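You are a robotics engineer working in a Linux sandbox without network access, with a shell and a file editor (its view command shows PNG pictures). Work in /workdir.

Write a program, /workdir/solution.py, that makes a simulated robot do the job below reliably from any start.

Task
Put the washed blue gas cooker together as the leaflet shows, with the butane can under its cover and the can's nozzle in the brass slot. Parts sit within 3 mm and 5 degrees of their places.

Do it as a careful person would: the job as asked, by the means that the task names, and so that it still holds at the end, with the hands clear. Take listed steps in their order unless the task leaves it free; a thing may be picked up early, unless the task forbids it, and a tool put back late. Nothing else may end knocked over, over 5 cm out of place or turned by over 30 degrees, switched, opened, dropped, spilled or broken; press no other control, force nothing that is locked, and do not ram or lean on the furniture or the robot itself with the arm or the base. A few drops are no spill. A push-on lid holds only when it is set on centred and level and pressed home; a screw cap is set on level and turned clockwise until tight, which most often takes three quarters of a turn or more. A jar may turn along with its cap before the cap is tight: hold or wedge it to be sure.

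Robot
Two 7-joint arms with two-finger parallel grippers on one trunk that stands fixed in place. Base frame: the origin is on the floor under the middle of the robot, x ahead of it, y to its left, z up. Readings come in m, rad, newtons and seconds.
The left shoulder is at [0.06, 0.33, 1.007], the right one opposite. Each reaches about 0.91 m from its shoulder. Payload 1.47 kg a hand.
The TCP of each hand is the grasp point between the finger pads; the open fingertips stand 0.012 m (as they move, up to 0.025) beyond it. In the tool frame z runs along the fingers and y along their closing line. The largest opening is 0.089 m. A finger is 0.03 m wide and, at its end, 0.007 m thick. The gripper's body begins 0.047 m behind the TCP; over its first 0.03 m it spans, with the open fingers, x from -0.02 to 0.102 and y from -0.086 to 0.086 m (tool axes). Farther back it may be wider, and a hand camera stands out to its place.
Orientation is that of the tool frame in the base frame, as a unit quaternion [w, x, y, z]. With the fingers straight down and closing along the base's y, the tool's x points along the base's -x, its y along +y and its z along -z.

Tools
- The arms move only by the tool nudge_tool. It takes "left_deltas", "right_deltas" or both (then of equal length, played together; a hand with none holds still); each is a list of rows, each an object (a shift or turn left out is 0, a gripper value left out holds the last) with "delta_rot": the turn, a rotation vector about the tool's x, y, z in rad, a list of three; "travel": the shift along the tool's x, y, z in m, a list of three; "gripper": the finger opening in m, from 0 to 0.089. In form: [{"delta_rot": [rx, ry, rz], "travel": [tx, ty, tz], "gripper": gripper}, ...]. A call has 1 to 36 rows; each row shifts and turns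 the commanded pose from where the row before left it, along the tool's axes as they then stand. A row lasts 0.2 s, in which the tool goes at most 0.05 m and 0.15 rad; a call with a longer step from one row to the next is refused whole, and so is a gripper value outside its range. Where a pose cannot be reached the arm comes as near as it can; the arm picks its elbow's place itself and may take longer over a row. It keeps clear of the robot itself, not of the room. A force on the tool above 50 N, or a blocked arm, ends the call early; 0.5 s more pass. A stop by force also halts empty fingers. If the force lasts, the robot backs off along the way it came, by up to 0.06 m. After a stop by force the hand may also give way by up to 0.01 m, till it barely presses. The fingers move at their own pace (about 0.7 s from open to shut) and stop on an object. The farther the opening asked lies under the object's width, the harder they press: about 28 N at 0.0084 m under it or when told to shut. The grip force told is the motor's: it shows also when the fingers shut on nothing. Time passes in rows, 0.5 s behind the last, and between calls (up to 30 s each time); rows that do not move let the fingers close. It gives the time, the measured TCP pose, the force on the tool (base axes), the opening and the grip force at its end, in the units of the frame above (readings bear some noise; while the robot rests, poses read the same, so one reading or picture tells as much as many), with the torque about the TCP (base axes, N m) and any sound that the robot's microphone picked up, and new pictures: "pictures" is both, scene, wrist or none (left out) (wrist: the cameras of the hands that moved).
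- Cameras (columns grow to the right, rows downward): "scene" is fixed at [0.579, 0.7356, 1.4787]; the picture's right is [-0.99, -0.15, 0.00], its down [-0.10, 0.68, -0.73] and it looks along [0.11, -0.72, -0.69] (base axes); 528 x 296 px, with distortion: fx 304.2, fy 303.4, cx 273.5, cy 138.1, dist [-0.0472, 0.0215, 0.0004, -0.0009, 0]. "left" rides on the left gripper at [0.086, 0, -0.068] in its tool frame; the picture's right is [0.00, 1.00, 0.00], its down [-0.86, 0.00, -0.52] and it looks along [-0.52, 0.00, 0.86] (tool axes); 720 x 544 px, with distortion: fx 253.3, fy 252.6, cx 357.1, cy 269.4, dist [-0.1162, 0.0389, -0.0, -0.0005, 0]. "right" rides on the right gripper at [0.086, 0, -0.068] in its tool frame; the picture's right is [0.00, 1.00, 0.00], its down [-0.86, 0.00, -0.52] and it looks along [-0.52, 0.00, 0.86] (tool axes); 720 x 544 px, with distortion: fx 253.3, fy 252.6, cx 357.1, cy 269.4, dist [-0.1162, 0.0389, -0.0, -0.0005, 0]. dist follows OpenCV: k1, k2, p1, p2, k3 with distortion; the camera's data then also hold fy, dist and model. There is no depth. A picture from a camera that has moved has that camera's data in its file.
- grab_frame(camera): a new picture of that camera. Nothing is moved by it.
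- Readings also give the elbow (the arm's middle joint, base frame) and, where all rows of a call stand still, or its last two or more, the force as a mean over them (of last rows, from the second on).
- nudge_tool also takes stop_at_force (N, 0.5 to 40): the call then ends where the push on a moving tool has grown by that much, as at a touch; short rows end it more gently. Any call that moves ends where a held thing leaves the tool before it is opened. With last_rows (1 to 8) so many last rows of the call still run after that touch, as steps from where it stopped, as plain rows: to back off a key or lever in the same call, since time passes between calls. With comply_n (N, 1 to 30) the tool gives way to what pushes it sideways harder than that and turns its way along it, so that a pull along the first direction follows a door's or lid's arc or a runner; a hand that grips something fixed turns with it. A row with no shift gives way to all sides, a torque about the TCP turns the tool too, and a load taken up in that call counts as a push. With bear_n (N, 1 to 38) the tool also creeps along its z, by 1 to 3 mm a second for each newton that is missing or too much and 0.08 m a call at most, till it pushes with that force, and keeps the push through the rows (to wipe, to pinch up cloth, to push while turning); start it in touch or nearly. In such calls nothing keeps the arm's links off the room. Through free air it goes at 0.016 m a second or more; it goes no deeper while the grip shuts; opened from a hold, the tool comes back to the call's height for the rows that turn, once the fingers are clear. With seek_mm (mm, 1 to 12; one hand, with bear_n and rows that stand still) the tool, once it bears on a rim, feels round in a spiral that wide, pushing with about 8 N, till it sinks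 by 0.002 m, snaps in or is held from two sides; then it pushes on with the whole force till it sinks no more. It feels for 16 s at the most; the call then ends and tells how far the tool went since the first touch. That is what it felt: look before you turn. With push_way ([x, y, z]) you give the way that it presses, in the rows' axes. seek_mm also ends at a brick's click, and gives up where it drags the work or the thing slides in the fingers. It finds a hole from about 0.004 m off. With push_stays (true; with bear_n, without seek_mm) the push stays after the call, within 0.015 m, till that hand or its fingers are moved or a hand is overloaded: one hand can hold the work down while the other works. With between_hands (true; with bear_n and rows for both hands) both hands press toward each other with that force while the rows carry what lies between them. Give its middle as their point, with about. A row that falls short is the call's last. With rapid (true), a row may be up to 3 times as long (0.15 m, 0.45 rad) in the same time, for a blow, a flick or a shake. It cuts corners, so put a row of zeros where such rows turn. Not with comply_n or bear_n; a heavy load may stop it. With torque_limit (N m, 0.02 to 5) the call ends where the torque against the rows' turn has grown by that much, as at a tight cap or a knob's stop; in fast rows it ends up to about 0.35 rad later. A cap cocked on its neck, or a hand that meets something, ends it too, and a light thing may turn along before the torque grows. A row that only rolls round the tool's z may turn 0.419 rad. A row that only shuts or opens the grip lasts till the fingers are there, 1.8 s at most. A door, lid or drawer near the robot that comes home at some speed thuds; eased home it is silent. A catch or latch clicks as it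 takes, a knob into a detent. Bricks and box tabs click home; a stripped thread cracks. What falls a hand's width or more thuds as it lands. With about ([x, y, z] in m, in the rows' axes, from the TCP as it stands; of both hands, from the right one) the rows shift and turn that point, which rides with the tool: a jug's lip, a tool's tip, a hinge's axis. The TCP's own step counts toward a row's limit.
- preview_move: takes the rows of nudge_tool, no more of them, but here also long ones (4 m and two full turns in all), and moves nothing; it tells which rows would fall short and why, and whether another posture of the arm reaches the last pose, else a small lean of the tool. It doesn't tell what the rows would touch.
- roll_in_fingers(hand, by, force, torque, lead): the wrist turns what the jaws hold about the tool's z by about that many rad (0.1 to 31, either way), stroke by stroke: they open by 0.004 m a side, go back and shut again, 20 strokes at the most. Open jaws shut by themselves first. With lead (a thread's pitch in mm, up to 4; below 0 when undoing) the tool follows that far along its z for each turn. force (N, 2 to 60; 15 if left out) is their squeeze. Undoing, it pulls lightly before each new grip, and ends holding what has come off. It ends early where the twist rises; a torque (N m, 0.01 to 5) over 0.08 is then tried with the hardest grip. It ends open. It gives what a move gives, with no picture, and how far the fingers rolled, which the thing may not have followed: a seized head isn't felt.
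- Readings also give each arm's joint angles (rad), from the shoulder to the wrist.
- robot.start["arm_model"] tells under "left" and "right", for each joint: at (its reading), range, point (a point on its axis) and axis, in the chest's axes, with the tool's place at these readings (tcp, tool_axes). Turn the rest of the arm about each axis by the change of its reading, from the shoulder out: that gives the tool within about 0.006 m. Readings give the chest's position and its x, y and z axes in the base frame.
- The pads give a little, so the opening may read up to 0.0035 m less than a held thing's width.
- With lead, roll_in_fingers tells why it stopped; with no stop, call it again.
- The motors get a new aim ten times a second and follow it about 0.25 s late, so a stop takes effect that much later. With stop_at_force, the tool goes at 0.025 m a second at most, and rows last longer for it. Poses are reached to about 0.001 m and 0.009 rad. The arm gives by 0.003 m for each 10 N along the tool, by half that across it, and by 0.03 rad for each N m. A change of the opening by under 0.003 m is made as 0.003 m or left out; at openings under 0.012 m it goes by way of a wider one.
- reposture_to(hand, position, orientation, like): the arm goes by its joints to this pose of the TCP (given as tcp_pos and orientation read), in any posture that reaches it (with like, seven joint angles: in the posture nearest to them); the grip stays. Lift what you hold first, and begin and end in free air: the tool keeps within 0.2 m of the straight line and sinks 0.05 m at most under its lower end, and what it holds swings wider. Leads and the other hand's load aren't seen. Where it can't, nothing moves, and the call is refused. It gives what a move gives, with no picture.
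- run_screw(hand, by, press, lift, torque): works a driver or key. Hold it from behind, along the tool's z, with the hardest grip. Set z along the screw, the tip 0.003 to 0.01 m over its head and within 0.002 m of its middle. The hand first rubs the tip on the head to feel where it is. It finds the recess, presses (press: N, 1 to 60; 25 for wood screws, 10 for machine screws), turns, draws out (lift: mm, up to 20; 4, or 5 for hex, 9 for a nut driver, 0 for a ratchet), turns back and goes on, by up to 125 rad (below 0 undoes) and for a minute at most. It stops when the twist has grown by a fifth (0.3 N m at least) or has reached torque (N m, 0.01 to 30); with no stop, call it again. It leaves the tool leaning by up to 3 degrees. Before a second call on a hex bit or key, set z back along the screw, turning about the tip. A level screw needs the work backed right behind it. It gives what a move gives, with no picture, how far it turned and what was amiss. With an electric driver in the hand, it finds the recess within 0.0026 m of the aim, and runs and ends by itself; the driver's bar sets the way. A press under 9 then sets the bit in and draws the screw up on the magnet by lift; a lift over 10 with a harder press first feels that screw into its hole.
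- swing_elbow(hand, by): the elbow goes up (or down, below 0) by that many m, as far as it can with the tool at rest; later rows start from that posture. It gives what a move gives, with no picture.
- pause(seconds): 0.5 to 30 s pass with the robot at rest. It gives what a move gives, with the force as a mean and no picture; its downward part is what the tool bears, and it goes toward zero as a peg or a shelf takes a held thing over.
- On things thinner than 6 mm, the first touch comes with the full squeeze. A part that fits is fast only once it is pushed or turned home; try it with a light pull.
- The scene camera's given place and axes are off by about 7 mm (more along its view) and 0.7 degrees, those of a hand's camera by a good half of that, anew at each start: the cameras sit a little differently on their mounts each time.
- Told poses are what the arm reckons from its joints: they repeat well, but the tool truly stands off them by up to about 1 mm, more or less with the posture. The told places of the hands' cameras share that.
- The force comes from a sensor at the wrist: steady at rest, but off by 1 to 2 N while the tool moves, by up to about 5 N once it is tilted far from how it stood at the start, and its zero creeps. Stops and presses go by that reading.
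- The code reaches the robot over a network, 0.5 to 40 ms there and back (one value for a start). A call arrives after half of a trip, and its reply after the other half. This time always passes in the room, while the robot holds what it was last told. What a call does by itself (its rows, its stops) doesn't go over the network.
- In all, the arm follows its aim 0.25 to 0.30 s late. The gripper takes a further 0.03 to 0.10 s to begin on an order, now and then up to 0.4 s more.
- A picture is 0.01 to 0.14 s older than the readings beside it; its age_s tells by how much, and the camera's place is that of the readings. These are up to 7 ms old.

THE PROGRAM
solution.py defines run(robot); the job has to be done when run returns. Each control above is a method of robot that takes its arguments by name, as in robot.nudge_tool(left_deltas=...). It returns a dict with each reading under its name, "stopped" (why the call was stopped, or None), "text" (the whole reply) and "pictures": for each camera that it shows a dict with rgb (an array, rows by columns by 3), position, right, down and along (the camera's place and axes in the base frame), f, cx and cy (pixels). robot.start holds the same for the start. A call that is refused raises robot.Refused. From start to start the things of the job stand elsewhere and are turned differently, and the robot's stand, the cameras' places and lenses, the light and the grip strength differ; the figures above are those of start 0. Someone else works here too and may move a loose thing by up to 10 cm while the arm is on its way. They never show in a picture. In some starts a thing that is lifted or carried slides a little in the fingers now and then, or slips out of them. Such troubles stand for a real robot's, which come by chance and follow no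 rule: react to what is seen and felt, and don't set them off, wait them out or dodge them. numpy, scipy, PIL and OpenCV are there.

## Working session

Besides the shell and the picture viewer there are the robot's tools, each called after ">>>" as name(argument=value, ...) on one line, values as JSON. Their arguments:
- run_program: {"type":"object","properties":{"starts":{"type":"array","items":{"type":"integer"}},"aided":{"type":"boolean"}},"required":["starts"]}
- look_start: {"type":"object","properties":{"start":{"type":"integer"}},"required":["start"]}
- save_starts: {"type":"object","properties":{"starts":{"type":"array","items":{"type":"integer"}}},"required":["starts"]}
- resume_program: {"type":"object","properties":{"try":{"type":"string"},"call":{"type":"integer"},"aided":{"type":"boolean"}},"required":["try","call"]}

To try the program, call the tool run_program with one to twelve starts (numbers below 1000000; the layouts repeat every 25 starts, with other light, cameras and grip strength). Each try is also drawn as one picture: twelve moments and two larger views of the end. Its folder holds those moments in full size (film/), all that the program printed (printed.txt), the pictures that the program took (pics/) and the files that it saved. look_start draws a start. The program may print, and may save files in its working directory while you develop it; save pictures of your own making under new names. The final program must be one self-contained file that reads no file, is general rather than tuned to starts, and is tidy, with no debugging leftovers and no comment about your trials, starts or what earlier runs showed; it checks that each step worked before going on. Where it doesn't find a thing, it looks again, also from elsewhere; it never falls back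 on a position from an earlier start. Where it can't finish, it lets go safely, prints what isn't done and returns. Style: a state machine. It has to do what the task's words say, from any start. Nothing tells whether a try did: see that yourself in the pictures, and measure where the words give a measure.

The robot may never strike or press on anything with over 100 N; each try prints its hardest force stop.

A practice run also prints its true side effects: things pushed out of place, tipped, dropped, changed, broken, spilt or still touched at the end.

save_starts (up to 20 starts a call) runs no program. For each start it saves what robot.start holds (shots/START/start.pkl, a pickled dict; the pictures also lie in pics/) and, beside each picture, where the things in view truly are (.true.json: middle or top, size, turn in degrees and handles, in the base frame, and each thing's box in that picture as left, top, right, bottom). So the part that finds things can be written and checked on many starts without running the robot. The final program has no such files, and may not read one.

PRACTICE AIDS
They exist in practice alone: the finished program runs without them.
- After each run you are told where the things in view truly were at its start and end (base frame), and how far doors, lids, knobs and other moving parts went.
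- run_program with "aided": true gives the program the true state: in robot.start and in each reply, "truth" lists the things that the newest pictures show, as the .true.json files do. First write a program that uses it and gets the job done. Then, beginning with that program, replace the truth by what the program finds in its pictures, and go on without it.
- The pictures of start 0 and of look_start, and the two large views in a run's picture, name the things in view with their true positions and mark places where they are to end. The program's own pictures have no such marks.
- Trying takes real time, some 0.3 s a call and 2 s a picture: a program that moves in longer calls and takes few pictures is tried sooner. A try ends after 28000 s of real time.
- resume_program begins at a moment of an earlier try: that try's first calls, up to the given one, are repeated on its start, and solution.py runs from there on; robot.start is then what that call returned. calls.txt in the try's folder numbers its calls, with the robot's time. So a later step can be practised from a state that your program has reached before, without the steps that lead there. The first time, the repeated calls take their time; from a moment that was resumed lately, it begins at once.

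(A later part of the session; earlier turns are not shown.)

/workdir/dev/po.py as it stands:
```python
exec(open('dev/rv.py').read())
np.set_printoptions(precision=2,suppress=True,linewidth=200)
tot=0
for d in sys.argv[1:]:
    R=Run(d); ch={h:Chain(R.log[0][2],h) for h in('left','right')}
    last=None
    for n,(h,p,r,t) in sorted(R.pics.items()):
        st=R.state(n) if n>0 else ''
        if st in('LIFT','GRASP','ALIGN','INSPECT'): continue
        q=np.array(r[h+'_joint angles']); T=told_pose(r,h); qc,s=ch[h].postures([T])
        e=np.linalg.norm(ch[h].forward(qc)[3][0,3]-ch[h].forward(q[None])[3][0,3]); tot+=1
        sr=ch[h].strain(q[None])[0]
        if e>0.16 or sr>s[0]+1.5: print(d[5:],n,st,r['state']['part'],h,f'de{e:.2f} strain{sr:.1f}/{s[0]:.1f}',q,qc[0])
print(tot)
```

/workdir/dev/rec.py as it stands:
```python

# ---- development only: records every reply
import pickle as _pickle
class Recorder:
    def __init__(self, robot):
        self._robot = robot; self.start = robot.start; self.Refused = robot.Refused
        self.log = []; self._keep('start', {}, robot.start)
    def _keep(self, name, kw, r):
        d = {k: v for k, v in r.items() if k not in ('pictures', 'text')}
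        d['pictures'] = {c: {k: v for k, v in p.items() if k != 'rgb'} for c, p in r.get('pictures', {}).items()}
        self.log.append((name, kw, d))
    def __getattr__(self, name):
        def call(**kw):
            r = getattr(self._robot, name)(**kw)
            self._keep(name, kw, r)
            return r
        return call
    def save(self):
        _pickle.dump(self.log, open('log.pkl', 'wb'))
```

```bash
cd /workdir; python dev/brief.py runs/028_* | cut -c1-190; python dev/po.py runs/028_* | cut -c1-200
```

```text
== runs/028_start26
  #0 SURVE: find silver cup () m0.52 s458 at[531.1 392.6 756. ] err[-9.4 -5.2  0.7] yaw0.0 tilt61.3/59
#15 APPROACH cooker body left cost0.0 lean0 spot=True
#26 DRAG
#33 APPROACH cooker body left cost0.0 lean0 spot=True
#43 DRAG
  #77 APPRO silver c: refind silver cup m0.66 s136 moved[10.8  4.6 -0.5] err[ 1.2 -0.9  0.1] yaw0.0 tilt61.3/59
#83 APPROACH silver cup left cost0.9 lean20 spot=False
  #110 INSPE silver c: seating silver cup e1.52 m0.67 s126 off[ 0.2 -0.8  1. ] err[ 0.8 -1.8  0.9] yaw0.0 tilt6.1/0
  #140 insert brass ring left ['867.3', '868.5', '864.0']    at[-0.9  0.1  1.3] F[0.4 0.3 0.3]
  #170 ALIGN black ca: held m0.61 s98 change[ 0.8 -0.  -0.7][-0.   5.7 -0. ] err[ 0.3 -3.3 -0.5] yaw0.0 tilt5.9/2
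  #172 insert black cap left ['878.8', '878.0', '877.9']    at[-0.1  0.1  2.5] F[ 0.2 -0.3  0.4]
  #186 INSPE black ca: seating black cap e0.27 m0.53 s104 off[-0.  -0.8 -0. ] err[-0.2 -3.5 -1.8] yaw0.0 tilt0.1/0
#221 APPROACH butane can right cost2.9 lean75 spot=True
#247 APPROACH butane can left cost2.8 lean33 spot=False
  #264 LIFT butane c: #265 SLIP z834.2 F[-1.   1.2 -0.1] open0.0
  #264 LIFT butane c: Setback in LIFT: the part has left the hand.
#271 SEARCH
  #271 SEARC butane c: seating butane can einf m0.34 s156 off[-1.4  2.5  0. ] err[111.6 242.   29.5] yaw0.0 tilt89.9/90
  #271 SEARC butane c: find butane can (False,) None
  #271 SEARC butane c: find butane can (True,) m0.55 s452 at[ 600.  -159.3  781.2] err[ 0.2  0.4 -1. ] yaw0.0 tilt91.8/90
#289 APPROACH butane can left cost2.8 lean32 spot=False
  #305 LIFT butane c: #306 SLIP z831.5 F[-1.2  0.8 -0.3] open0.0
  #305 LIFT butane c: Setback in LIFT: the part has left the hand.
#312 SEARCH
  #312 SEARC butane c: seating butane can einf m0.15 s38 off[ 2.7 -2.   0. ] err[ 85.5 265.3  29.5] yaw0.0 tilt89.9/90
  #312 SEARC butane c: find butane can (False,) None
  #312 SEARC butane c: find butane can (True,) m0.68 s494 at[ 635.1 -191.5  779.7] err[ 0.8  0.2 -0.4] yaw0.0 tilt90.1/90
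#334 APPROACH butane can left cost7.7 lean33 spot=False
  #352 CARRY butane c: #355 SLIP z952.3 F[-0.8  0.8 -0.4] open0.0
  #352 CARRY butane c: Setback in CARRY: the part has left the hand.
#361 SEARCH
  #361 SEARC butane c: seating butane can einf m0.16 s84 off[ 1.2 -0.   0. ] err[ 56.1 274.3  29.5] yaw0.0 tilt89.9/90
  #361 SEARC butane c: find butane can (False,) None
  #361 SEARC butane c: find butane can (True,) m0.68 s490 at[ 666.1 -201.6  779.9] err[ 0.2 -0.1 -0.6] yaw0.0 tilt90.4/90
#379 APPROACH butane can right cost2.8 lean0 spot=True
  #397 INSER butane c: #398 SLIP z844.7 F[-0.7 -0.1 -0.6] open0.0
  #397 INSER butane c: Setback in INSERT: the part has left the hand.
#404 SEARCH
  #404 SEARC butane c: seating butane can einf m0.34 s160 off[-2.   0.1 -0. ] err[131.9 216.6  29.5] yaw0.0 tilt89.9/90
  #404 SEARC butane c: find butane can (False,) None
  #404 SEARC butane c: find butane can (True,) m0.58 s455 at[ 580.1 -136.4  780.1] err[ 0.9  0.7 -0.4] yaw0.0 tilt90.4/90
#416 APPROACH butane can left cost2.8 lean33 spot=False
  #476 insert can cover right ['921.9', '879.1']    at[-1.5 -0.2 -0.2] F[1.7 0.4 0.1]
== runs/028_start51
  #0 SURVE: find silver cup () m0.52 s458 at[531.6 395.1 756.2] err[-8.9 -2.9  1. ] yaw0.0 tilt61.2/59
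#15 APPROACH cooker body left cost0.0 lean0 spot=True
#26 DRAG
  #51 insert drip pan left ['858.7', '847.4']    at[ 0.2 -0.   0.1] F[-0.3 -0.2  0.2]
  #63 APPRO silver c: refind silver cup m0.63 s136 moved[ 9.5  3.8 -0.3] err[0.5 0.6 0.5] yaw0.0 tilt62.4/59
#69 APPROACH silver cup left cost0.9 lean21 spot=False
  #110 CARRY brass ri: #112 SLIP z838.7 F[0.2 0.  0.3] open0.0
  #110 CARRY brass ri: Setback in CARRY: the part has left the hand.
#118 SEARCH
  #118 SEARC brass ri: seating brass ring einf m0.00 s0 off[0. 0. 0.] err[ -49.1 -330.3   87.2] yaw0.0 tilt0.0/0
  #118 SEARC brass ri: find brass ring (True,) m0.79 s464 at[693.7 458.5 752.1] err[0.7 0.5 0.6] yaw0.0 tilt0.0/0
#130 APPROACH brass ring left cost0.4 lean0 spot=False
  #150 insert brass ring left ['868.5', '864.4']    at[-0.6  0.6  1.1] F[0.  0.2 0.4]
#224 APPROACH butane can right cost3.1 lean90 spot=True
#250 APPROACH butane can left cost3.0 lean33 spot=False
  #269 CARRY butane c: held m0.63 s98 change[-2.8 -0.1  5.4][ 0.   3.5 -0. ] err[1.4 1.  0.2] yaw0.0 tilt86.7/86
  #304 CARRY can cove: #307 SLIP z926.1 F[-0.1  0.2 -0.1] open0.0
  #304 CARRY can cove: Setback in CARRY: the part has left the hand.
#313 SEARCH
  #313 SEARC can cove: seating can cover einf m0.16 s76 off[ 0.5 -5.  -0. ] err[  4.2 376.6  26.5] yaw-1.1 tilt0.0/0
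  #313 SEARC can cove: find can cover (True,) m0.64 s488 at[ 771.  -248.8  752. ] err[ 1.   0.2 -0. ] yaw0.4 tilt0.0/0
#333 APPROACH can cover right cost5.7 lean45 spot=False
  #364 REVIE can cove: seating black cap e1.01 m0.64 s207 off[0.2 0.6 1.8] err[ 0.5  1.6 -0.1] yaw0.0 tilt3.9/0
== runs/028_start54
  #115 insert black cap left ['876.6', '876.5']    at[-0.1  0.3  2.4] F[1.2 0.2 0.6]
  #143 LIFT pan supp: held m0.68 s297 change[-2.4 -0.1 18.9][ 0.2 -0.3 -0.2] err[-0.4  0.2  0.1] yaw0.3 tilt0.5/0
  #145 CARRY pan supp: #147 SLIP z988.2 F[0.3 0.1 0.6] open0.0
  #145 CARRY pan supp: Setback in CARRY: the part has left the hand.
#153 SEARCH
  #153 SEARC pan supp: seating pan support einf m0.13 s311 off[-0.9  2.3 -0. ] err[-83.3 234.3  69.3] yaw6.2 tilt0.1/0
  #153 SEARC pan supp: find pan support (True,) m0.78 s983 at[ 749.2 -268.6  751.8] err[-0.8  0.4  0.3] yaw-0.1 tilt0.0/0
#169 APPROACH pan support right cost0.1 lean15 spot=False
  #247 LIFT can cove: #248 SLIP z880.9 F[0.  1.2 1. ] open0.0
  #247 LIFT can cove: Setback in LIFT: the part has left the hand.
#254 SEARCH
  #254 SEARC can cove: seating can cover einf m0.00 s0 off[0. 0. 0.] err[-17.7 518.   26.6] yaw-61.6 tilt0.1/0
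  #254 SEARC can cove: find can cover (True,) m0.78 s480 at[ 689.5 -420.7  751.7] err[-0.5  0.3 -0.3] yaw0.2 tilt0.0/0
#266 APPROACH can cover right cost0.4 lean30 spot=False
  #281 CARRY can cove: held m0.64 s148 change[-1.8  0.   8.5][-0.1 -3.   0.3] err[-0.2  0.6 -0.7] yaw0.2 tilt2.9/3
  #300 REVIE can cove: seating black cap e1.11 m0.60 s206 off[1.5 0.1 2.7] err[-0.7 -0.5  0.9] yaw0.0 tilt1.5/0
== runs/028_start57
  #19 GRASP drip pan: #23 touch z793.2 F[0.4 0.3 0.7] open25.6
  #19 GRASP drip pan: refind drip pan m0.71 s178 moved[-67.2 -17.2  -0. ] err[-1.  -1.   0.2] yaw0.0 tilt0.0/0
#28 APPROACH drip pan left cost0.2 lean0 spot=False
== runs/028_start58
  #80 GRASP brass ri: refind brass ring m0.72 s158 moved[ 72.8 -24.1  -0. ] err[ 0.5 -0.8  0.3] yaw0.0 tilt0.0/0
#89 APPROACH brass ring left cost0.5 lean15 spot=False
  #213 INSPE butane c: seating butane can e1.25 m0.68 s166 off[1.  1.2 3.1] err[ 0.7 -1.3  2.3] yaw0.0 tilt91.9/90
== runs/028_start59
  #34 insert drip pan left ['859.0', '848.8']    at[0.3 0.1 0.6] F[-1.2 -0.2 -0.1]
  #138 GRASP pan supp: refind pan support m0.81 s330 moved[28.6 60.2  0. ] err[-0.5  0.1  0.8] yaw0.3 tilt0.0/0
#147 APPROACH pan support right cost0.0 lean0 spot=False
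  #157 LIFT pan supp: #158 SLIP z844.8 F[-0.2  0.3  0.1] open0.0
  #157 LIFT pan supp: Setback in LIFT: the part has left the hand.
#164 SEARCH
  #164 SEARC pan supp: seating pan support einf m0.13 s197 off[ 2.  -2.1 -0. ] err[-163.9  161.6   70.4] yaw21.1 tilt0.2/0
  #164 SEARC pan supp: find pan support (True,) m0.85 s981 at[ 754.9 -238.2  752.3] err[-0.1 -0.2  0.8] yaw0.3 tilt0.0/0
#179 APPROACH pan support right cost0.0 lean0 spot=False
#210 APPROACH butane can left cost1.0 lean75 spot=True
  #216 GRASP butane c: #220 touch z816.7 F[-0.2 -0.4 -0.8] open85.6
#227 APPROACH butane can left cost1.2 lean75 spot=True
  #242 CARRY butane c: held m0.67 s176 change[-3.3 -0.1 -4.7][ 0.  -5.2  0.1] err[ 0.7 -0.5  0.8] yaw0.0 tilt95.2/95
#255 APPROACH butane can left cost0.8 lean21 spot=False
  #267 CARRY butane c: held m0.62 s143 change[ 2.9  0.1 10.6][ 0.  -8.5  0.1] err[1.3 0.2 1.4] yaw0.0 tilt81.2/81
#273 PUT_ASIDE
#287 APPROACH butane can left cost0.9 lean30 spot=False
  #313 INSPE butane c: seating butane can e1.38 m0.69 s149 off[ 0.4 -2.9  2.5] err[ 1.5 -0.8  2.1] yaw0.0 tilt87.7/90
  #340 CARRY can cove: #343 SLIP z993.2 F[-0.5  0.9  0.1] open0.0
  #340 CARRY can cove: Setback in CARRY: the part has left the hand.
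#349 SEARCH
  #349 SEARC can cove: seating can cover einf m0.16 s81 off[1.8 2.2 2.2] err[ 16.7 354.4  28.8] yaw-76.5 tilt0.9/0
  #349 SEARC can cove: find can cover (True,) m0.69 s452 at[ 692.4 -378.8  752.2] err[0.4 0.2 0.2] yaw0.4 tilt0.0/0
#361 APPROACH can cover right cost1.3 lean15 spot=False
  #376 CARRY can cove: held m0.56 s143 change[0.  0.2 4.1][-0.5  0.4  0. ] err[-0.1  0.1 -0.2] yaw-0.3 tilt0.8/1
== runs/028_start60
  #0 SURVE: find silver cup () m0.41 s421 at[ 770.1 -226.8  775.3] err[ 289.5 -605.    21.3] yaw0.0 tilt60.5/34
#43 SEARCH
  #43 SEARC drip pan: find silver cup (False,) None
  #43 SEARC drip pan: find silver cup (True,) None
  #43 SEARC drip pan: find silver cup (True,) m0.54 s630 at[500.5 379.8 748.9] err[ 2.7  1.8 -1.2] yaw0.0 tilt34.3/34
  #287 insert can cover right ['915.6', '871.2']    at[-0.5 -0.5 -0.2] F[ 0.3  0.1 -1.2]
  #299 REVIE can cove: seating black cap e1.05 m0.68 s205 off[-0.6  0.7  2.8] err[ 1.4 -0.5  1.4] yaw0.0 tilt2.5/0
== runs/028_start61
  #62 insert silver cup left ['861.2', '852.3']    at[-0.2  0.1  0.8] F[-0.2 -0.7  0.2]
  #91 insert brass ring left ['870.5', '866.9']    at[0.  0.9 1.8] F[ 0.3 -0.2  0.1]
  #120 insert black cap left ['877.1', '876.7']    at[-0.2  0.   2.5] F[0.5 0.  0.1]
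  #200 INSPE butane c: seating butane can e1.45 m0.66 s164 off[ 1.1 -1.5  3.6] err[-2.7  0.2  3.1] yaw0.0 tilt88.9/90
  #243 REVIE can cove: seating black cap e1.01 m0.70 s206 off[0.4 0.3 2.8] err[-0.9  0.6  1.2] yaw0.0 tilt2.9/0
028_start26 474 CARRY can cover right de0.02 strain6.4/4.7 [ 0.65  1.24  0.28  0.37 -0.89  1.03  0.98] [ 0.7   1.18 -0.01  0.48 -0.61  0.95  0.96]
259
```

```bash
cd /workdir && cat dev/build.sh && wc -l src/*.py && cat src/a_geom.py src/b_kin.py
```

```text
#!/bin/bash
cd /workdir; if [ "$1" = final ]; then cat src/*.py > solution.py; else cat src/*.py dev/rec.py dev/hook.py $1 > solution.py; fi; python -c "import solution"
   108 src/a_geom.py
    89 src/b_kin.py
   175 src/c_shapes.py
   186 src/d_models.py
   257 src/e_fit.py
   282 src/f_find.py
   386 src/g_plan.py
   105 src/h_arm.py
   553 src/i_job.py
  2141 total
"""Assembles the blue gas cooker as its leaflet shows.

The hand cameras find each part by fitting an edge model of it to their pictures.  A planner picks a hand
and a grasp that suit both the place where the part lies and its seat on the cooker.  A state machine
takes the parts through look, grasp, carry, align, seat, release and check, in the leaflet's order.
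All lengths are in metres, angles in radians, and poses are 4 x 4 matrices in the base frame.
"""
import collections
import contextlib
import copy
import enum
import functools
import itertools
import math

import cv2
import numpy as np
from scipy import ndimage
from scipy.spatial.transform import Rotation

# ---------------------------------------------------------------------------------------------- geometry

X, Y, Z = np.eye(3)
MM = 0.001
DEG = math.pi / 180


def unit(v):
    v = np.asarray(v, float)
    return v / np.maximum(np.linalg.norm(v, axis=-1, keepdims=True), 1e-12)


def rot(vector):
    """The rotation matrix of a rotation vector."""
    return Rotation.from_rotvec(vector).as_matrix()


def rotvec(matrix):
    return Rotation.from_matrix(matrix).as_rotvec()


def pose(position=(0, 0, 0), rotation=None):
    T = np.eye(4)
    T[:3, 3] = position
    if rotation is not None:
        T[:3, :3] = rotation
    return T


def inverse(T):
    return pose(-T[:3, :3].T @ T[:3, 3], T[:3, :3].T)


def apply(T, points):
    return np.asarray(points) @ T[:3, :3].T + T[:3, 3]


def shifted(T, shift):
    """The pose moved by a shift given in the base frame."""
    return pose(T[:3, 3] + shift, T[:3, :3])


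def turn_z(angle):
    return pose(rotation=rot(Z * angle))


def swing(a, b):
    """The rotation vector of the least turn that takes direction a to direction b."""
    axis = np.cross(a, b)
    if np.linalg.norm(axis) < 1e-9:
        axis = np.cross(a, X if abs(a[0]) < 0.9 else Y)
    return unit(axis) * angle_between(a, b)


def angle_between(a, b):
    return math.atan2(np.linalg.norm(np.cross(a, b)), np.dot(a, b))


def wrap(angle, period=2 * math.pi):
    return (angle + period / 2) % period - period / 2


def heading(T):
    return math.atan2(T[1, 0], T[0, 0])


def gap(A, B):
    """The distance and the angle between two poses."""
    return np.linalg.norm(A[:3, 3] - B[:3, 3]), np.linalg.norm(rotvec(A[:3, :3].T @ B[:3, :3]))


def nudged(T, step):
    """The pose after a small shift and a small turn about its own origin, both along the base's axes."""
    return pose(T[:3, 3] + step[:3], rot(step[3:]) @ T[:3, :3])


def offset_from(T, reference):
    return np.r_[T[:3, 3] - reference[:3, 3], rotvec(T[:3, :3] @ reference[:3, :3].T)]


def line(start, end, step):
    """Evenly spaced poses from start (left out) to end."""
    change = offset_from(end, start)
    count = math.ceil(max(1, np.linalg.norm(change[:3]) / step, np.linalg.norm(change[3:]) / min(0.14, 8 * step)))
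    return [nudged(start, change * k / count) for k in range(1, count + 1)]


FINGERS_DOWN = np.diag([-1.0, 1.0, -1.0])

# -------------------------------------------------------------------------------------------- kinematics


class Chain:
    """One arm's joints, with forward and inverse kinematics for many poses at a time."""

    def __init__(self, start, hand):
        model = start["arm_model"][hand]
        chest = pose(start["chest position"], np.array(start["chest axes"]).T)
        self.zero = np.array(model["at"])
        self.low, self.high = np.array(model["range"]).T
        self.axes = unit(np.array(model["axis"]) @ chest[:3, :3].T)
        self.points = apply(chest, model["point"])
        self.tool = pose(apply(chest, model["tcp"]), told_pose(start, hand)[:3, :3])
        self.shoulder = self.points[0]
        self.skews = np.array([np.cross(np.eye(3), a) for a in self.axes])

    def forward(self, q):
        """Tool rotations and positions, and each joint's axis and point, for rows of joint angles."""
        R, t = np.tile(np.eye(3), (len(q), 1, 1)), np.zeros((len(q), 3))
        axes, points = [], []
        for j, K in enumerate(self.skews):
            axes.append(R @ self.axes[j])
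            points.append(R @ self.points[j] + t)
            d = (q[:, j] - self.zero[j])[:, None, None]
            R = R @ (np.eye(3) + np.sin(d) * K + (1 - np.cos(d)) * (K @ K))
            t = points[-1] - R @ self.points[j]
        return R @ self.tool[:3, :3], R @ self.tool[:3, 3] + t, np.stack(axes, 1), np.stack(points, 1)

    def solve(self, targets, seeds, rounds=40, settle=0.25):
        """Damped least squares from the seeds; the spare joint settles toward an upright elbow."""
        targets = np.asarray(targets)
        q = np.array(np.broadcast_to(seeds, (len(targets), 7)), float)
        low, high = self.low + 0.04, self.high - 0.04
        high[3] = 2.75
        for k in range(rounds + 1):
            R, p, axes, points = self.forward(q)
            error = np.hstack([targets[:, :3, 3] - p, 0.2 * rotvec(targets[:, :3, :3] @ R.transpose(0, 2, 1))])
            if k == rounds:
                break
            J = np.concatenate([np.cross(axes, p[:, None] - points), 0.2 * axes], 2).transpose(0, 2, 1)
            damping = 1e-5 + 0.05 * (error ** 2).sum(1)[:, None, None]
            Jinv = np.linalg.solve(J @ J.transpose(0, 2, 1) + damping * np.eye(6), J).transpose(0, 2, 1)
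            wish = 3 * (np.maximum(low + 0.3 - q, 0) - np.maximum(q - high + 0.3, 0))
            wish[:, 2] -= 0.7 * q[:, 2]
            wish *= settle if k < rounds - 5 else 0
            step = wish + (Jinv @ (error[:, :, None] - J @ wish[:, :, None]))[:, :, 0]
            step /= np.maximum(1, np.abs(step).max(1, keepdims=True) / 0.4)
            q = np.clip(q + step, low, high)
        return q, np.linalg.norm(error, axis=1) < 0.5 * MM

    def strain(self, q):
        """How awkward postures are: near a joint's end, stretched out, folded up, or with a low or twisted elbow."""
        points = self.forward(q)[3]
        room = np.minimum(q - self.low, self.high - q)
        return (np.maximum(0.35 - room, 0).sum(1) * 4 + np.maximum(1.1 - q[:, 3], 0) ** 2 * 12
                + np.maximum(q[:, 3] - 2.55, 0) * 4 + np.maximum(0.25 - np.abs(q[:, 5]), 0) * 2
                + np.maximum(self.shoulder[2] + 0.05 - points[:, 3, 2], 0) * 10
                + 0.1 * np.abs(q[:, 2]) + np.maximum(np.abs(q[:, 2]) - 1.2, 0) * 3)

    def postures(self, targets):
        """The least strained posture for each pose, and its strain (infinite where out of reach)."""
        targets = np.asarray(targets)
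        way = targets[:, :3, 3] - self.shoulder
        seeds = np.tile([0.0, 0.3, 0.0, 1.6, 0.0, 1.3, 0.0], (len(targets), 1))
        straight = self.forward(seeds[:1])[1][0] - self.shoulder
        seeds[:, 0] = wrap(np.arctan2(way[:, 1], way[:, 0]) - math.atan2(straight[1], straight[0])) * self.axes[0, 2]
        R, _, axes, _ = self.forward(seeds)
        local = R.transpose(0, 2, 1) @ targets[:, :3, :3]
        roll = np.arctan2(local[:, 1, 0] - local[:, 0, 1], local[:, 0, 0] + local[:, 1, 1])
        seeds[:, 6] = roll * np.sign((axes[:, 6] * R[:, :, 2]).sum(1))
        other = seeds.copy()
        other[:, 6] -= np.sign(seeds[:, 6]) * 2 * math.pi
        near_end = np.abs(seeds[:, 6]) > 2.2
        q, ok = self.solve(targets, np.clip(seeds, self.low, self.high))
        strain = np.where(ok, self.strain(q), np.inf)
        if near_end.any():
            q2, ok2 = self.solve(targets[near_end], np.clip(other[near_end], self.low, self.high))
            strain2 = np.where(ok2, self.strain(q2), np.inf)
            better = strain2 < strain[near_end]
            index = np.flatnonzero(near_end)[better]
            q[index], strain[index] = q2[better], strain2[better]
        return q, strain


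def told_pose(reply, hand):
    w, x, y, z = reply[hand + "_orientation"]
    return pose(reply[hand + "_tcp_pos"], Rotation.from_quat([x, y, z, w]).as_matrix())
```

```bash
cd /workdir && cat src/c_shapes.py src/d_models.py
```

```text
# ------------------------------------------------------------------------------------------------ shapes
# A shape gives the distance of points from its surface, and samples along its edges.  A sample is one row:
# a point on the core of a rounded edge, the edge's direction, the normals of its two faces, its radius,
# its colour, and whether it shows also where both faces are seen.  Shapes are written down in millimetres.

ANY, BLUE, BRASS, BLACK, SILVER, GREEN, YELLOW = range(7)
POINT, ALONG, FACE_A, FACE_B, RADIUS, COLOUR, CREASE = slice(0, 3), slice(3, 6), slice(6, 9), slice(9, 12), 12, 13, 14


def samples(points, along, face_a, face_b, radius, colour, crease):
    rows = np.empty((len(points), 15))
    rows[:, POINT], rows[:, ALONG], rows[:, FACE_A], rows[:, FACE_B] = points, along, face_a, face_b
    rows[:, RADIUS:] = radius, colour, crease
    return rows


def spread(start, end, pitch):
    count = max(1, int(round(np.linalg.norm(np.subtract(end, start)) / pitch)))
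    return start + np.subtract(end, start) * ((np.arange(count) + 0.5) / count)[:, None]


class Box:
    """A box with rounded edges.  It shows no edges when its pitch is None."""

    def __init__(self, xs, ys, zs, colour=ANY, radius=0.0, pitch=None, crease=False, frame=None):
        low, high = np.array([xs, ys, zs], float).T * MM
        self.frame = (np.eye(4) if frame is None else frame) @ pose((low + high) / 2)
        self.half, self.radius, self.colour = np.abs(high - low) / 2, radius * MM, colour
        self.corners = apply(self.frame, np.array(list(itertools.product((-1, 1), repeat=3))) * self.half)
        rows = [np.empty((0, 15))]
        core, R = self.half - self.radius, self.frame[:3, :3]
        for k, sa, sb in itertools.product(range(3) if pitch else (), (-1, 1), (-1, 1)):
            a, b = np.eye(3)[(k + 1) % 3] * sa, np.eye(3)[(k + 2) % 3] * sb
            reach = np.eye(3)[k] * max(core[k] - MM, 0)
            points = apply(self.frame, spread(core * (a + b) - reach, core * (a + b) + reach, pitch * MM))
            rows.append(samples(points, R[:, k], R @ a, R @ b, self.radius, colour, crease))
        self.edges = np.vstack(rows)

    def distance(self, points):
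        q = np.abs((points - self.frame[:3, 3]) @ self.frame[:3, :3]) - self.half + self.radius
        outside = np.maximum(q, 0)
        return np.sqrt(np.einsum("ij,ij->i", outside, outside)) + np.minimum(q.max(1), 0) - self.radius


class Lathe:
    """A solid of revolution about z.  Its profile runs anticlockwise through (r, z[, radius[, crease]])."""

    CELL = 0.5 * MM

    def __init__(self, profile, colour, pitch=3.0, centre=(0, 0)):
        table = np.array([(*row, 0, 0)[:4] for row in profile], float) * [MM, MM, MM, 1]
        self.outline, self.colour, self.centre = table[:, :2], colour, np.array([*centre, 0.0]) * MM
        sides = np.roll(self.outline, -1, 0) - self.outline
        normals = unit(sides[:, ::-1] * [1, -1])
        rows = []
        for (r, z, radius, crease), before, after, side in zip(table, np.roll(normals, 1, 0), normals, sides):
            convex = before[0] * after[1] - before[1] * after[0] > 1e-6
            if r > 0 and (convex or crease):
                core = np.array([r, z]) - radius * (before + after) / (1 + before @ after)
                count = int(np.clip(2 * math.pi * r / (pitch * MM), 12, 120))
                a = (np.arange(count) + 0.5) * 2 * math.pi / count
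                out = np.c_[np.cos(a), np.sin(a), 0 * a]
                rows.append(samples(self.centre + out * core[0] + Z * core[1], np.cross(Z, out),
                                    out * before[0] + Z * before[1], out * after[0] + Z * after[1],
                                    radius, colour, crease))
            if after[0] > 0.999 and side[1] > 4 * MM:
                points = self.centre + spread(Z * (z + MM), Z * (z + side[1] - MM), pitch * MM)
                rows += [samples(points, Z * sign, 0, 0, r, colour, 0) for sign in (-1, 1)]
        self.edges = np.vstack(rows)
        r, low, high = self.outline[:, 0].max(), self.outline[:, 1].min(), self.outline[:, 1].max()
        self.corners = self.centre + np.array(list(itertools.product((-r, r), (-r, r), (low, high))))
        self.origin = np.array([0, low - 0.02])
        self.table = None

    def tabulate(self):
        outline = self.outline
        if outline[:, 0].min() <= 0:
            outline = np.where(outline <= [0, -np.inf], [-1, 0] + outline * [0, 1], outline)
        contour = (outline / MM).astype(np.float32)
        rs, zs = (np.arange(a, b + 0.02, self.CELL) / MM for a, b in zip(self.origin, self.outline.max(0)))
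        return np.array([[-cv2.pointPolygonTest(contour, (r, z), True) * MM for z in zs] for r in rs])

    def distance(self, points):
        if self.table is None:
            self.table = self.tabulate()
        p = points - self.centre
        cell = (np.stack([np.hypot(p[:, 0], p[:, 1]), p[:, 2]]) - self.origin[:, None]) / self.CELL
        inside = np.clip(cell, 0, np.array(self.table.shape)[:, None] - 1)
        near = ndimage.map_coordinates(self.table, inside, order=1)
        beyond = np.hypot(*(cell - inside)) * self.CELL
        return np.where(beyond > 0, np.hypot(near, beyond), near)


class Placed:
    """A solid moved to another pose."""

    def __init__(self, solid, T):
        self.solid, self.back, self.corners, self.edges = solid, inverse(T), apply(T, solid.corners), solid.edges.copy()
        self.edges[:, POINT] = apply(T, solid.edges[:, POINT])
        for direction in (ALONG, FACE_A, FACE_B):
            self.edges[:, direction] = solid.edges[:, direction] @ T[:3, :3].T

    def distance(self, points):
        return self.solid.distance(apply(self.back, points))


class Shape:
    """Boxes and lathes joined into one rigid thing.  Its skin is a cloud of points on its edges and round sides."""

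    def __init__(self, solids):
        self.solids = solids
        corners = np.vstack([s.corners for s in solids])
        self.low, self.high = corners.min(0), corners.max(0)
        self.middle, self.reach = (self.low + self.high) / 2, np.linalg.norm(self.high - self.low) / 2
        edges = []
        for solid in solids:
            rows = solid.edges
            surface = rows[:, POINT] + unit(rows[:, FACE_A] + rows[:, FACE_B]) * rows[:, RADIUS, None]
            for other in solids:
                if other is not solid and len(rows):
                    free = other.distance(surface) > 0.3 * MM
                    rows, surface = rows[free], surface[free]
            edges.append(rows)
        self.edges = rows = np.vstack(edges)
        outward = unit(rows[:, FACE_A] + rows[:, FACE_B])
        rims, rods = outward.any(1), rows[~outward.any(1)][::6]
        spokes = unit(np.cross(rods[:, ALONG], (0.6, 0.7, 0.1))) * rods[:, RADIUS, None]
        round_sides = [rods[:, POINT] + spokes * math.cos(a) + np.cross(rods[:, ALONG], spokes) * math.sin(a)
                       for a in np.arange(12) * 30 * DEG]
        self.skin = np.vstack([(rows[:, POINT] + outward * rows[:, RADIUS, None])[rims], *round_sides])

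    def distance(self, points):
        return np.min([solid.distance(points) for solid in self.solids], 0)

    def hides(self, points, eye):
        """Which points the shape hides from the eye; all in the shape's own frame."""
        ray = eye - points
        length = np.linalg.norm(ray, axis=1)
        ray /= length[:, None]
        hidden = np.zeros(len(points), bool)
        inverse_ray = 1 / np.where(np.abs(ray) < 1e-9, 1e-9, ray)
        for solid in self.solids:
            ends = (np.array([solid.corners.min(0), solid.corners.max(0)])[:, None] - points) * inverse_ray
            t, leave = np.maximum(ends.min(0).max(1), 1.5 * MM), np.minimum(ends.max(0).min(1), length)
            live = np.flatnonzero((t < leave) & ~hidden)
            for _ in range(30):
                if not len(live):
                    break
                d = solid.distance(points[live] + ray[live] * t[live, None])
                hidden[live[d < -0.15 * MM]] = True
                t[live] += np.maximum(d, 0.9 * MM)
                live = live[~hidden[live] & (t[live] < leave[live])]
        return hidden


def visible_edges(rows, eye):
    """The samples that show from the eye: their rows, surface points, outward normals, and which are outlines."""
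    along = rows[:, ALONG]
    sight = eye - rows[:, POINT]
    sight -= along * (sight * along).sum(1, keepdims=True)
    span = np.linalg.norm(sight, axis=1)
    sight /= span[:, None]
    radius = rows[:, RADIUS]
    lean = np.minimum(radius / span, 0.99)
    a, b = ((rows[:, face] * sight).sum(1) - lean for face in (FACE_A, FACE_B))
    middle = rows[:, FACE_A] + rows[:, FACE_B]
    rod = ~middle.any(1)
    out = np.cross(along, sight)
    out *= np.where(rod | ((out * middle).sum(1) >= 0), 1, -1)[:, None]
    outline = rod | (a * b < 0)
    crease = ~outline & (a > 0) & (rows[:, CREASE] > 0)
    normal = np.where(outline[:, None], out * np.sqrt(1 - lean ** 2)[:, None] + sight * lean[:, None], unit(middle))
    keep = outline | crease
    return rows[keep], (rows[:, POINT] + normal * radius[:, None])[keep], out[keep], outline[keep]

# ---------------------------------------------------------------------------------------------- the hand

WIDE_OPEN = 0.0889
FINGER_TIP, PAD_HALF = 11.3 * MM, 15 * MM
NOMINAL_MOUNT = pose([0.0866, 0, -0.068], np.array([[0, 1, 0], [-0.8557, 0, -0.5175], [-0.5175, 0, 0.8557]]).T)


def finger_reach(opening):
    """How much farther the fingers stand out than when wide open: they swing on links."""
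    return math.sqrt(0.055 ** 2 - (0.035465 - (WIDE_OPEN - opening) / 2) ** 2) - 0.042039


@functools.lru_cache(maxsize=64)
def hand_shape(opening):
    """The hand as its own camera sees it."""
    w, out = opening / 2 / MM, finger_reach(opening) / MM
    solids = [Box((-27, 27), (-54, 54), (-150, -46), radius=6)]
    for s in (-1, 1):
        solids += [Box((-15.1, 15.1), (s * (w + 0.1), s * (w + 7.8)), (out - 27, out + 11.1), BLACK, 1.2, 1.5),
                   Box((-9.7, 9.7), (s * (w + 3), s * (w + 12.9)), (out - 36, out - 1.1), BLACK, 0.8, 3),
                   Box((-17, 17), (s * (w + 1), s * (w + 20)), (out - 50, out - 26)),
                   Box((-10, 10), (s * (w + 10), s * (w + 42)), (out - 70, out - 33)),
                   Box((-17, 17), (s * min(12, w + 2), s * (w + 20)), (-70, out - 40))]
    return Shape(solids)


def whole_hand(opening):
    """The hand with its camera and wrist, for the other hand to keep off."""
    return Shape(hand_shape(opening).solids + [Box((-65, 105), (-25, 25), (-125, -60)), Box((-48, 48), (-48, 48), (-290, -120))])


def balls(xs, ys, zs, radius):
    return np.array([(*p, radius) for p in itertools.product(xs, ys, zs)], float) * MM


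@functools.lru_cache(maxsize=64)
def hand_balls(opening):
    """Balls (x, y, z, radius) that fill the hand with its camera and wrist."""
    w, out = opening / 2 / MM, finger_reach(opening) / MM
    knuckle_y, knuckle_z = np.interp(w, (0, 28, 44.5), (46, 69, 78)), np.interp(w, (0, 28, 44.5), (-48, -55, -69))
    rows = [balls((-13, 13), np.linspace(-40, 40, 7), (-59,), 12),
            balls((-14, 14), (-34, 0, 34), (-80, -105, -130), 21), balls((0,), (0,), (-160, -200, -240), 48),
            balls((-50,), (-12, 12), (-92, -110), 13), balls((55, 72), (0,), (-100,), 12),
            balls((78,), (-9, 9), (-78,), 8), balls((90,), (-9, 9), (-68, -88), 8), balls((98,), (-9, 9), (-77,), 8)]
    for s in (-1, 1):
        rows += [balls(np.linspace(-14, 14, 8), (s * (w + 1), s * (w + 6.5)), out + np.array([10.5, 6, 0, -8, -17, -25]), 1),
                 balls((-6.5, 0, 6.5), (s * (w + 10),), out + np.array([-2, -8, -15, -22]), 2.8),
                 balls((-9, 0, 9), (s * (w + 11),), (out - 33,), 7.5), balls((0,), (s * (w + 25),), (out - 47,), 9),
                 balls((0,), (s * knuckle_y,), (knuckle_z,), 9)]
    return np.vstack(rows)


class Grip:
    """A way to hold a part: the tool's pose in the part's frame, and the finger openings that go with it.

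    The pads close along the y axis of base, on a band that stands along its z axis.  The tool leans about the
    closing line, camera up for a positive lean, and the pads' lowest corner is at the height low."""

    def __init__(self, base, width, low, lean, wide, loose, cost=0.0):
        self.width, self.wide, self.loose = width * MM, wide * MM, loose * MM
        self.cost = cost + (lean / 50) ** 2
        R = rot(Y * lean * DEG) @ FINGERS_DOWN
        side = 1 if lean >= 0 else -1
        corner = np.array([side * PAD_HALF * (1 - abs(lean) / 45), 0, low * MM])
        tip = corner + side * PAD_HALF * R[:, 0]
        self.tool = base @ pose(tip - (FINGER_TIP + finger_reach(self.width)) * R[:, 2], R)


# ------------------------------------------------------------------------------- the cooker and its parts
# The body's frame lies under the middle of its box: x points to the can's bay, -y to the front with the knob.
# A part's frame lies under its middle as it stands upright.

POST_X, DECK, BAY_X, BAY_FLOOR = -42.3, 66.2, 87.8, 26.7


def at(x=0.0, y=0.0, z=0.0, turn=0.0):
    return pose(np.array([x, y, z]) * MM, rot(Z * turn * DEG))


class Thing:
    """Something to find in pictures.  Its colour shows in a blob of some radius round a point of it."""

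    def __init__(self, name, shape, colour, blob_at, blob_radius, symmetry):
        self.name, self.shape, self.colour = name, shape, colour
        self.blob_at, self.blob_radius = np.array(blob_at) * MM, blob_radius * MM
        self.round = symmetry is None
        self.period = 2 * math.pi / (symmetry or 24)
        self.turns = np.array([turn_z(k * self.period) for k in range(symmetry or 24)])


class Part(Thing):
    """A loose part.  It first meets the cooker at entry over its seat, stands a push of that many newtons on the
    way in, and may be let go from caught downward.  Its back grips take it when it lies on its back."""

    def __init__(self, *look, seat, entry, caught, push, grips, back_grips=()):
        super().__init__(*look)
        self.seat, self.entry, self.caught, self.push = seat, entry * MM, caught * MM, push
        self.grips, self.back_grips = ([grip for grip in some if self.fits(grip)] for some in (grips, back_grips))

    def fits(self, grip):
        spheres = hand_balls(grip.wide)
        return (self.shape.distance(apply(grip.tool, spheres[:, :3])) - spheres[:, 3]).min() > MM


def body_shape():
    solids = [Box((-129.7, 45.8), (-94.6, 94.6), (5.6, DECK), BLUE, 3.7, 6),
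              Box((-125, 129.7), (-94.6, 94.6), (5.6, BAY_FLOOR), BLUE, 3.7, 6),
              Lathe([(7.6, 60), (12, 60), (12, 80.5), (9.5, 83), (7.6, 83, 0, 1)], SILVER, 2.5, (POST_X, 0)),
              Box((BAY_X - 10, BAY_X + 10), (-78.8, -62.4), (18, 53.2), ANY, 0.5, 3),
              Box((BAY_X - 34.2, BAY_X + 34.2), (65.3, 78.5), (18, 67.1), SILVER, 3, 4),
              Box((0, 32), (-114, -94), (18, 52))]
    for s in (-1, 1):
        solids.append(Box((BAY_X + s * 4.6, BAY_X + s * 34), (-78.8, -62.4), (18, 70.7), ANY, 3, 4))
        solids += [Box((x - 5, x + 5), (s * 70, s * 80), (0, 8), BLACK, 0, 12) for x in (-110, 110)]
        solids += [Box((BAY_X + s * 28, BAY_X + s * 32), (y - 3, y + 3), (18, 50), BLACK, 0, 4) for y in (-30.2, 44.9)]
    return Shape(solids)


def support_shape():
    solids = [Lathe([(61.7, 0), (65, 0), (65, 12.6, 0.5), (61.7, 12.6, 0.5)], BLACK, 4)]
    for k in range(4):
        frame = at(turn=45 + 90 * k)
        solids += [Box((54.5, 62.8), (-2.3, 2.3), (0, 44.5), BLACK, 0.7, 4, frame=frame),
                   Box((33.4, 77.6), (-2.2, 2.2), (42.5, 57), BLACK, 0.7, 4, frame=frame)]
    return Shape(solids)


def overturned(height):
    return pose(Z * height * MM, rot(X * math.pi))


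def disc_grips(width, low, base=np.eye(4)):
    return [Grip(base, width, low, lean, wide, width + 14, cost)
            for lean in (-15, 0, 15, 30, 45, 60) for wide, cost in ((width + 26, 0), (width + 12, 0.5))]


BOARD_THICKNESS = 12 * MM
BOARD = Thing("board", Shape([Box((-160, 160), (-440, 440), (-12, 0), YELLOW, 0.5, 12)]), YELLOW, (0, 0, 0), 150, 2)
BODY = Part("cooker body", body_shape(), BLUE, (POST_X, 0, 60), 90, 1, seat=at(), entry=0, caught=0, push=0,
            grips=[Grip(at(POST_X, turn=turn), 24, DECK + 6, lean, 60, 50)
                   for turn in range(0, 360, 15) for lean in (0, 20, 40)])
FEET = np.array([(x, y, 0) for x in (-110, 110) for y in (-75, 75)]) * MM
LYING = pose(rotation=np.array([Z, -Y, X]).T)

PAN = Part("drip pan", Shape([Lathe([(12.7, 0), (69.8, 0, 1), (70.8, 16, 0.8), (68, 16, 0.8), (66.9, 3.1, 0, 1),
                                     (12.7, 3.1)], SILVER, 4)]), SILVER, (0, 0, 6), 70, None,
           seat=at(POST_X, 0, DECK), entry=17, caught=10, push=4,
           grips=[Grip(at(y=s * 68.2), 4, 5, lean, 26, 18) for s in (-1, 1) for lean in (0, 15, 30)])
CUP = Part("silver cup", Shape([Lathe([(12.2, 0), (17.7, 0, 0.5), (17.7, 13.4), (26, 13.4, 0.5), (26, 24, 1, 1),
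                                       (19.8, 24, 1, 1), (19.8, 16.9), (12.2, 16.9, 0, 1)], SILVER, 2.5)]),
           SILVER, (0, 0, 14), 26, None,
           seat=at(POST_X, 0, DECK + 3), entry=14, caught=8, push=7,
           grips=disc_grips(52, 6), back_grips=disc_grips(52, 3, overturned(24)))
RING = Part("brass ring", Shape([Lathe([(14.1, 0), (18.7, 0, 0.5), (18.7, 6.4), (27, 6.4, 0.3), (27, 15.7),
                                        (25.7, 17, 0, 1), (15.3, 17, 0, 1), (14.1, 15.8)], BRASS, 2.5)]),
            BRASS, (0, 0, 12), 27, None,
            seat=at(POST_X, 0, DECK + 3 + 17.6), entry=6.5, caught=3.5, push=3.5,
            grips=disc_grips(54, 3.5), back_grips=disc_grips(54, 3, overturned(17)))
CAP = Part("black cap", Shape([Lathe([(0, 0), (12.5, 0), (12.5, 7.2), (28, 7.2), (28, 11.7), (25.7, 14, 0, 1),
                                      (0, 14)], BLACK, 2.5)]),
           BLACK, (0, 0, 11), 28, None,
           seat=at(POST_X, 0, DECK + 3 + 17.6 + 9.8), entry=7.2, caught=4.2, push=3.5,
           grips=disc_grips(56, 3.5), back_grips=disc_grips(56, 2.3, overturned(14)))
SUPPORT = Part("pan support", support_shape(), BLACK, (0, 0, 10), 70, 4,
               seat=at(POST_X, 0, DECK + 3), entry=13, caught=7, push=4,
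               grips=[Grip(at(turn=45) @ at(x=54, turn=turn), 4.5, 36, lean, 30, 22)
                      for turn in (0, 180) for lean in (-15, 0, 15, 30, 45, 60)],
               back_grips=[Grip(overturned(57) @ at(x=63.3, turn=turn), 3.3, 43, lean, 28, 22)
                           for turn in (90, 270) for lean in (0, 30, 60)])
CAN = Part("butane can", Shape([Lathe([(0, 0), (28, 0, 2), (28, 36.4, 0, 1), (28, 99.7, 0, 1), (28, 104), (23.9, 113.8),
                                       (15.1, 119.5), (16.1, 119.5), (16.1, 124.4, 0.5, 1), (2.7, 124.4), (2.7, 137),
                                       (0, 137)], ANY, 3)]), GREEN, (0, 0, 68), 28, None,
           seat=at(BAY_X, 63.7, 57.5, -90) @ LYING, entry=40, caught=6, push=5,
           grips=[Grip(at(z=z) @ LYING @ at(turn=turn), 56, -11, lean, 86, 58, abs(z - 62) / 20)
                  for z in (62, 72) for turn in (0, 180) for lean in range(-60, 61, 15)])
COVER = Part("can cover", Shape([Box((-37.8, 37.8), (-81.8, 81.8), (0, 68), BLUE, 0.3, 5, True),
                                 Box((-6.7, 6.7), (-24.8, 24.8), (64, 84), BLACK, 2.9, 3)]), BLUE, (0, 0, 62), 38, 2,
             seat=at(BAY_X, 0, BAY_FLOOR), entry=60, caught=8, push=3.5,
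             grips=[Grip(at(turn=turn), width, 70, lean, width + 30, width + 16, cost)
                    for turn, width, cost in ((90, 13.4, 0), (0, 49.6, 1.2)) for lean in range(-45, 61, 15)])
PARTS = (PAN, CUP, RING, CAP, SUPPORT, CAN, COVER)

# The table under the board, and the room behind the board where the leaflet leans; both in the board's frame.
TABLE = Shape([Box((-230, 800), (-900, 900), (-80, -12))])
LEAFLET = Shape([Box((0, 60), (-340, 340), (0, 335), frame=at(180, 0, -12) @ pose(rotation=rot(Y * 35 * DEG)))])
```

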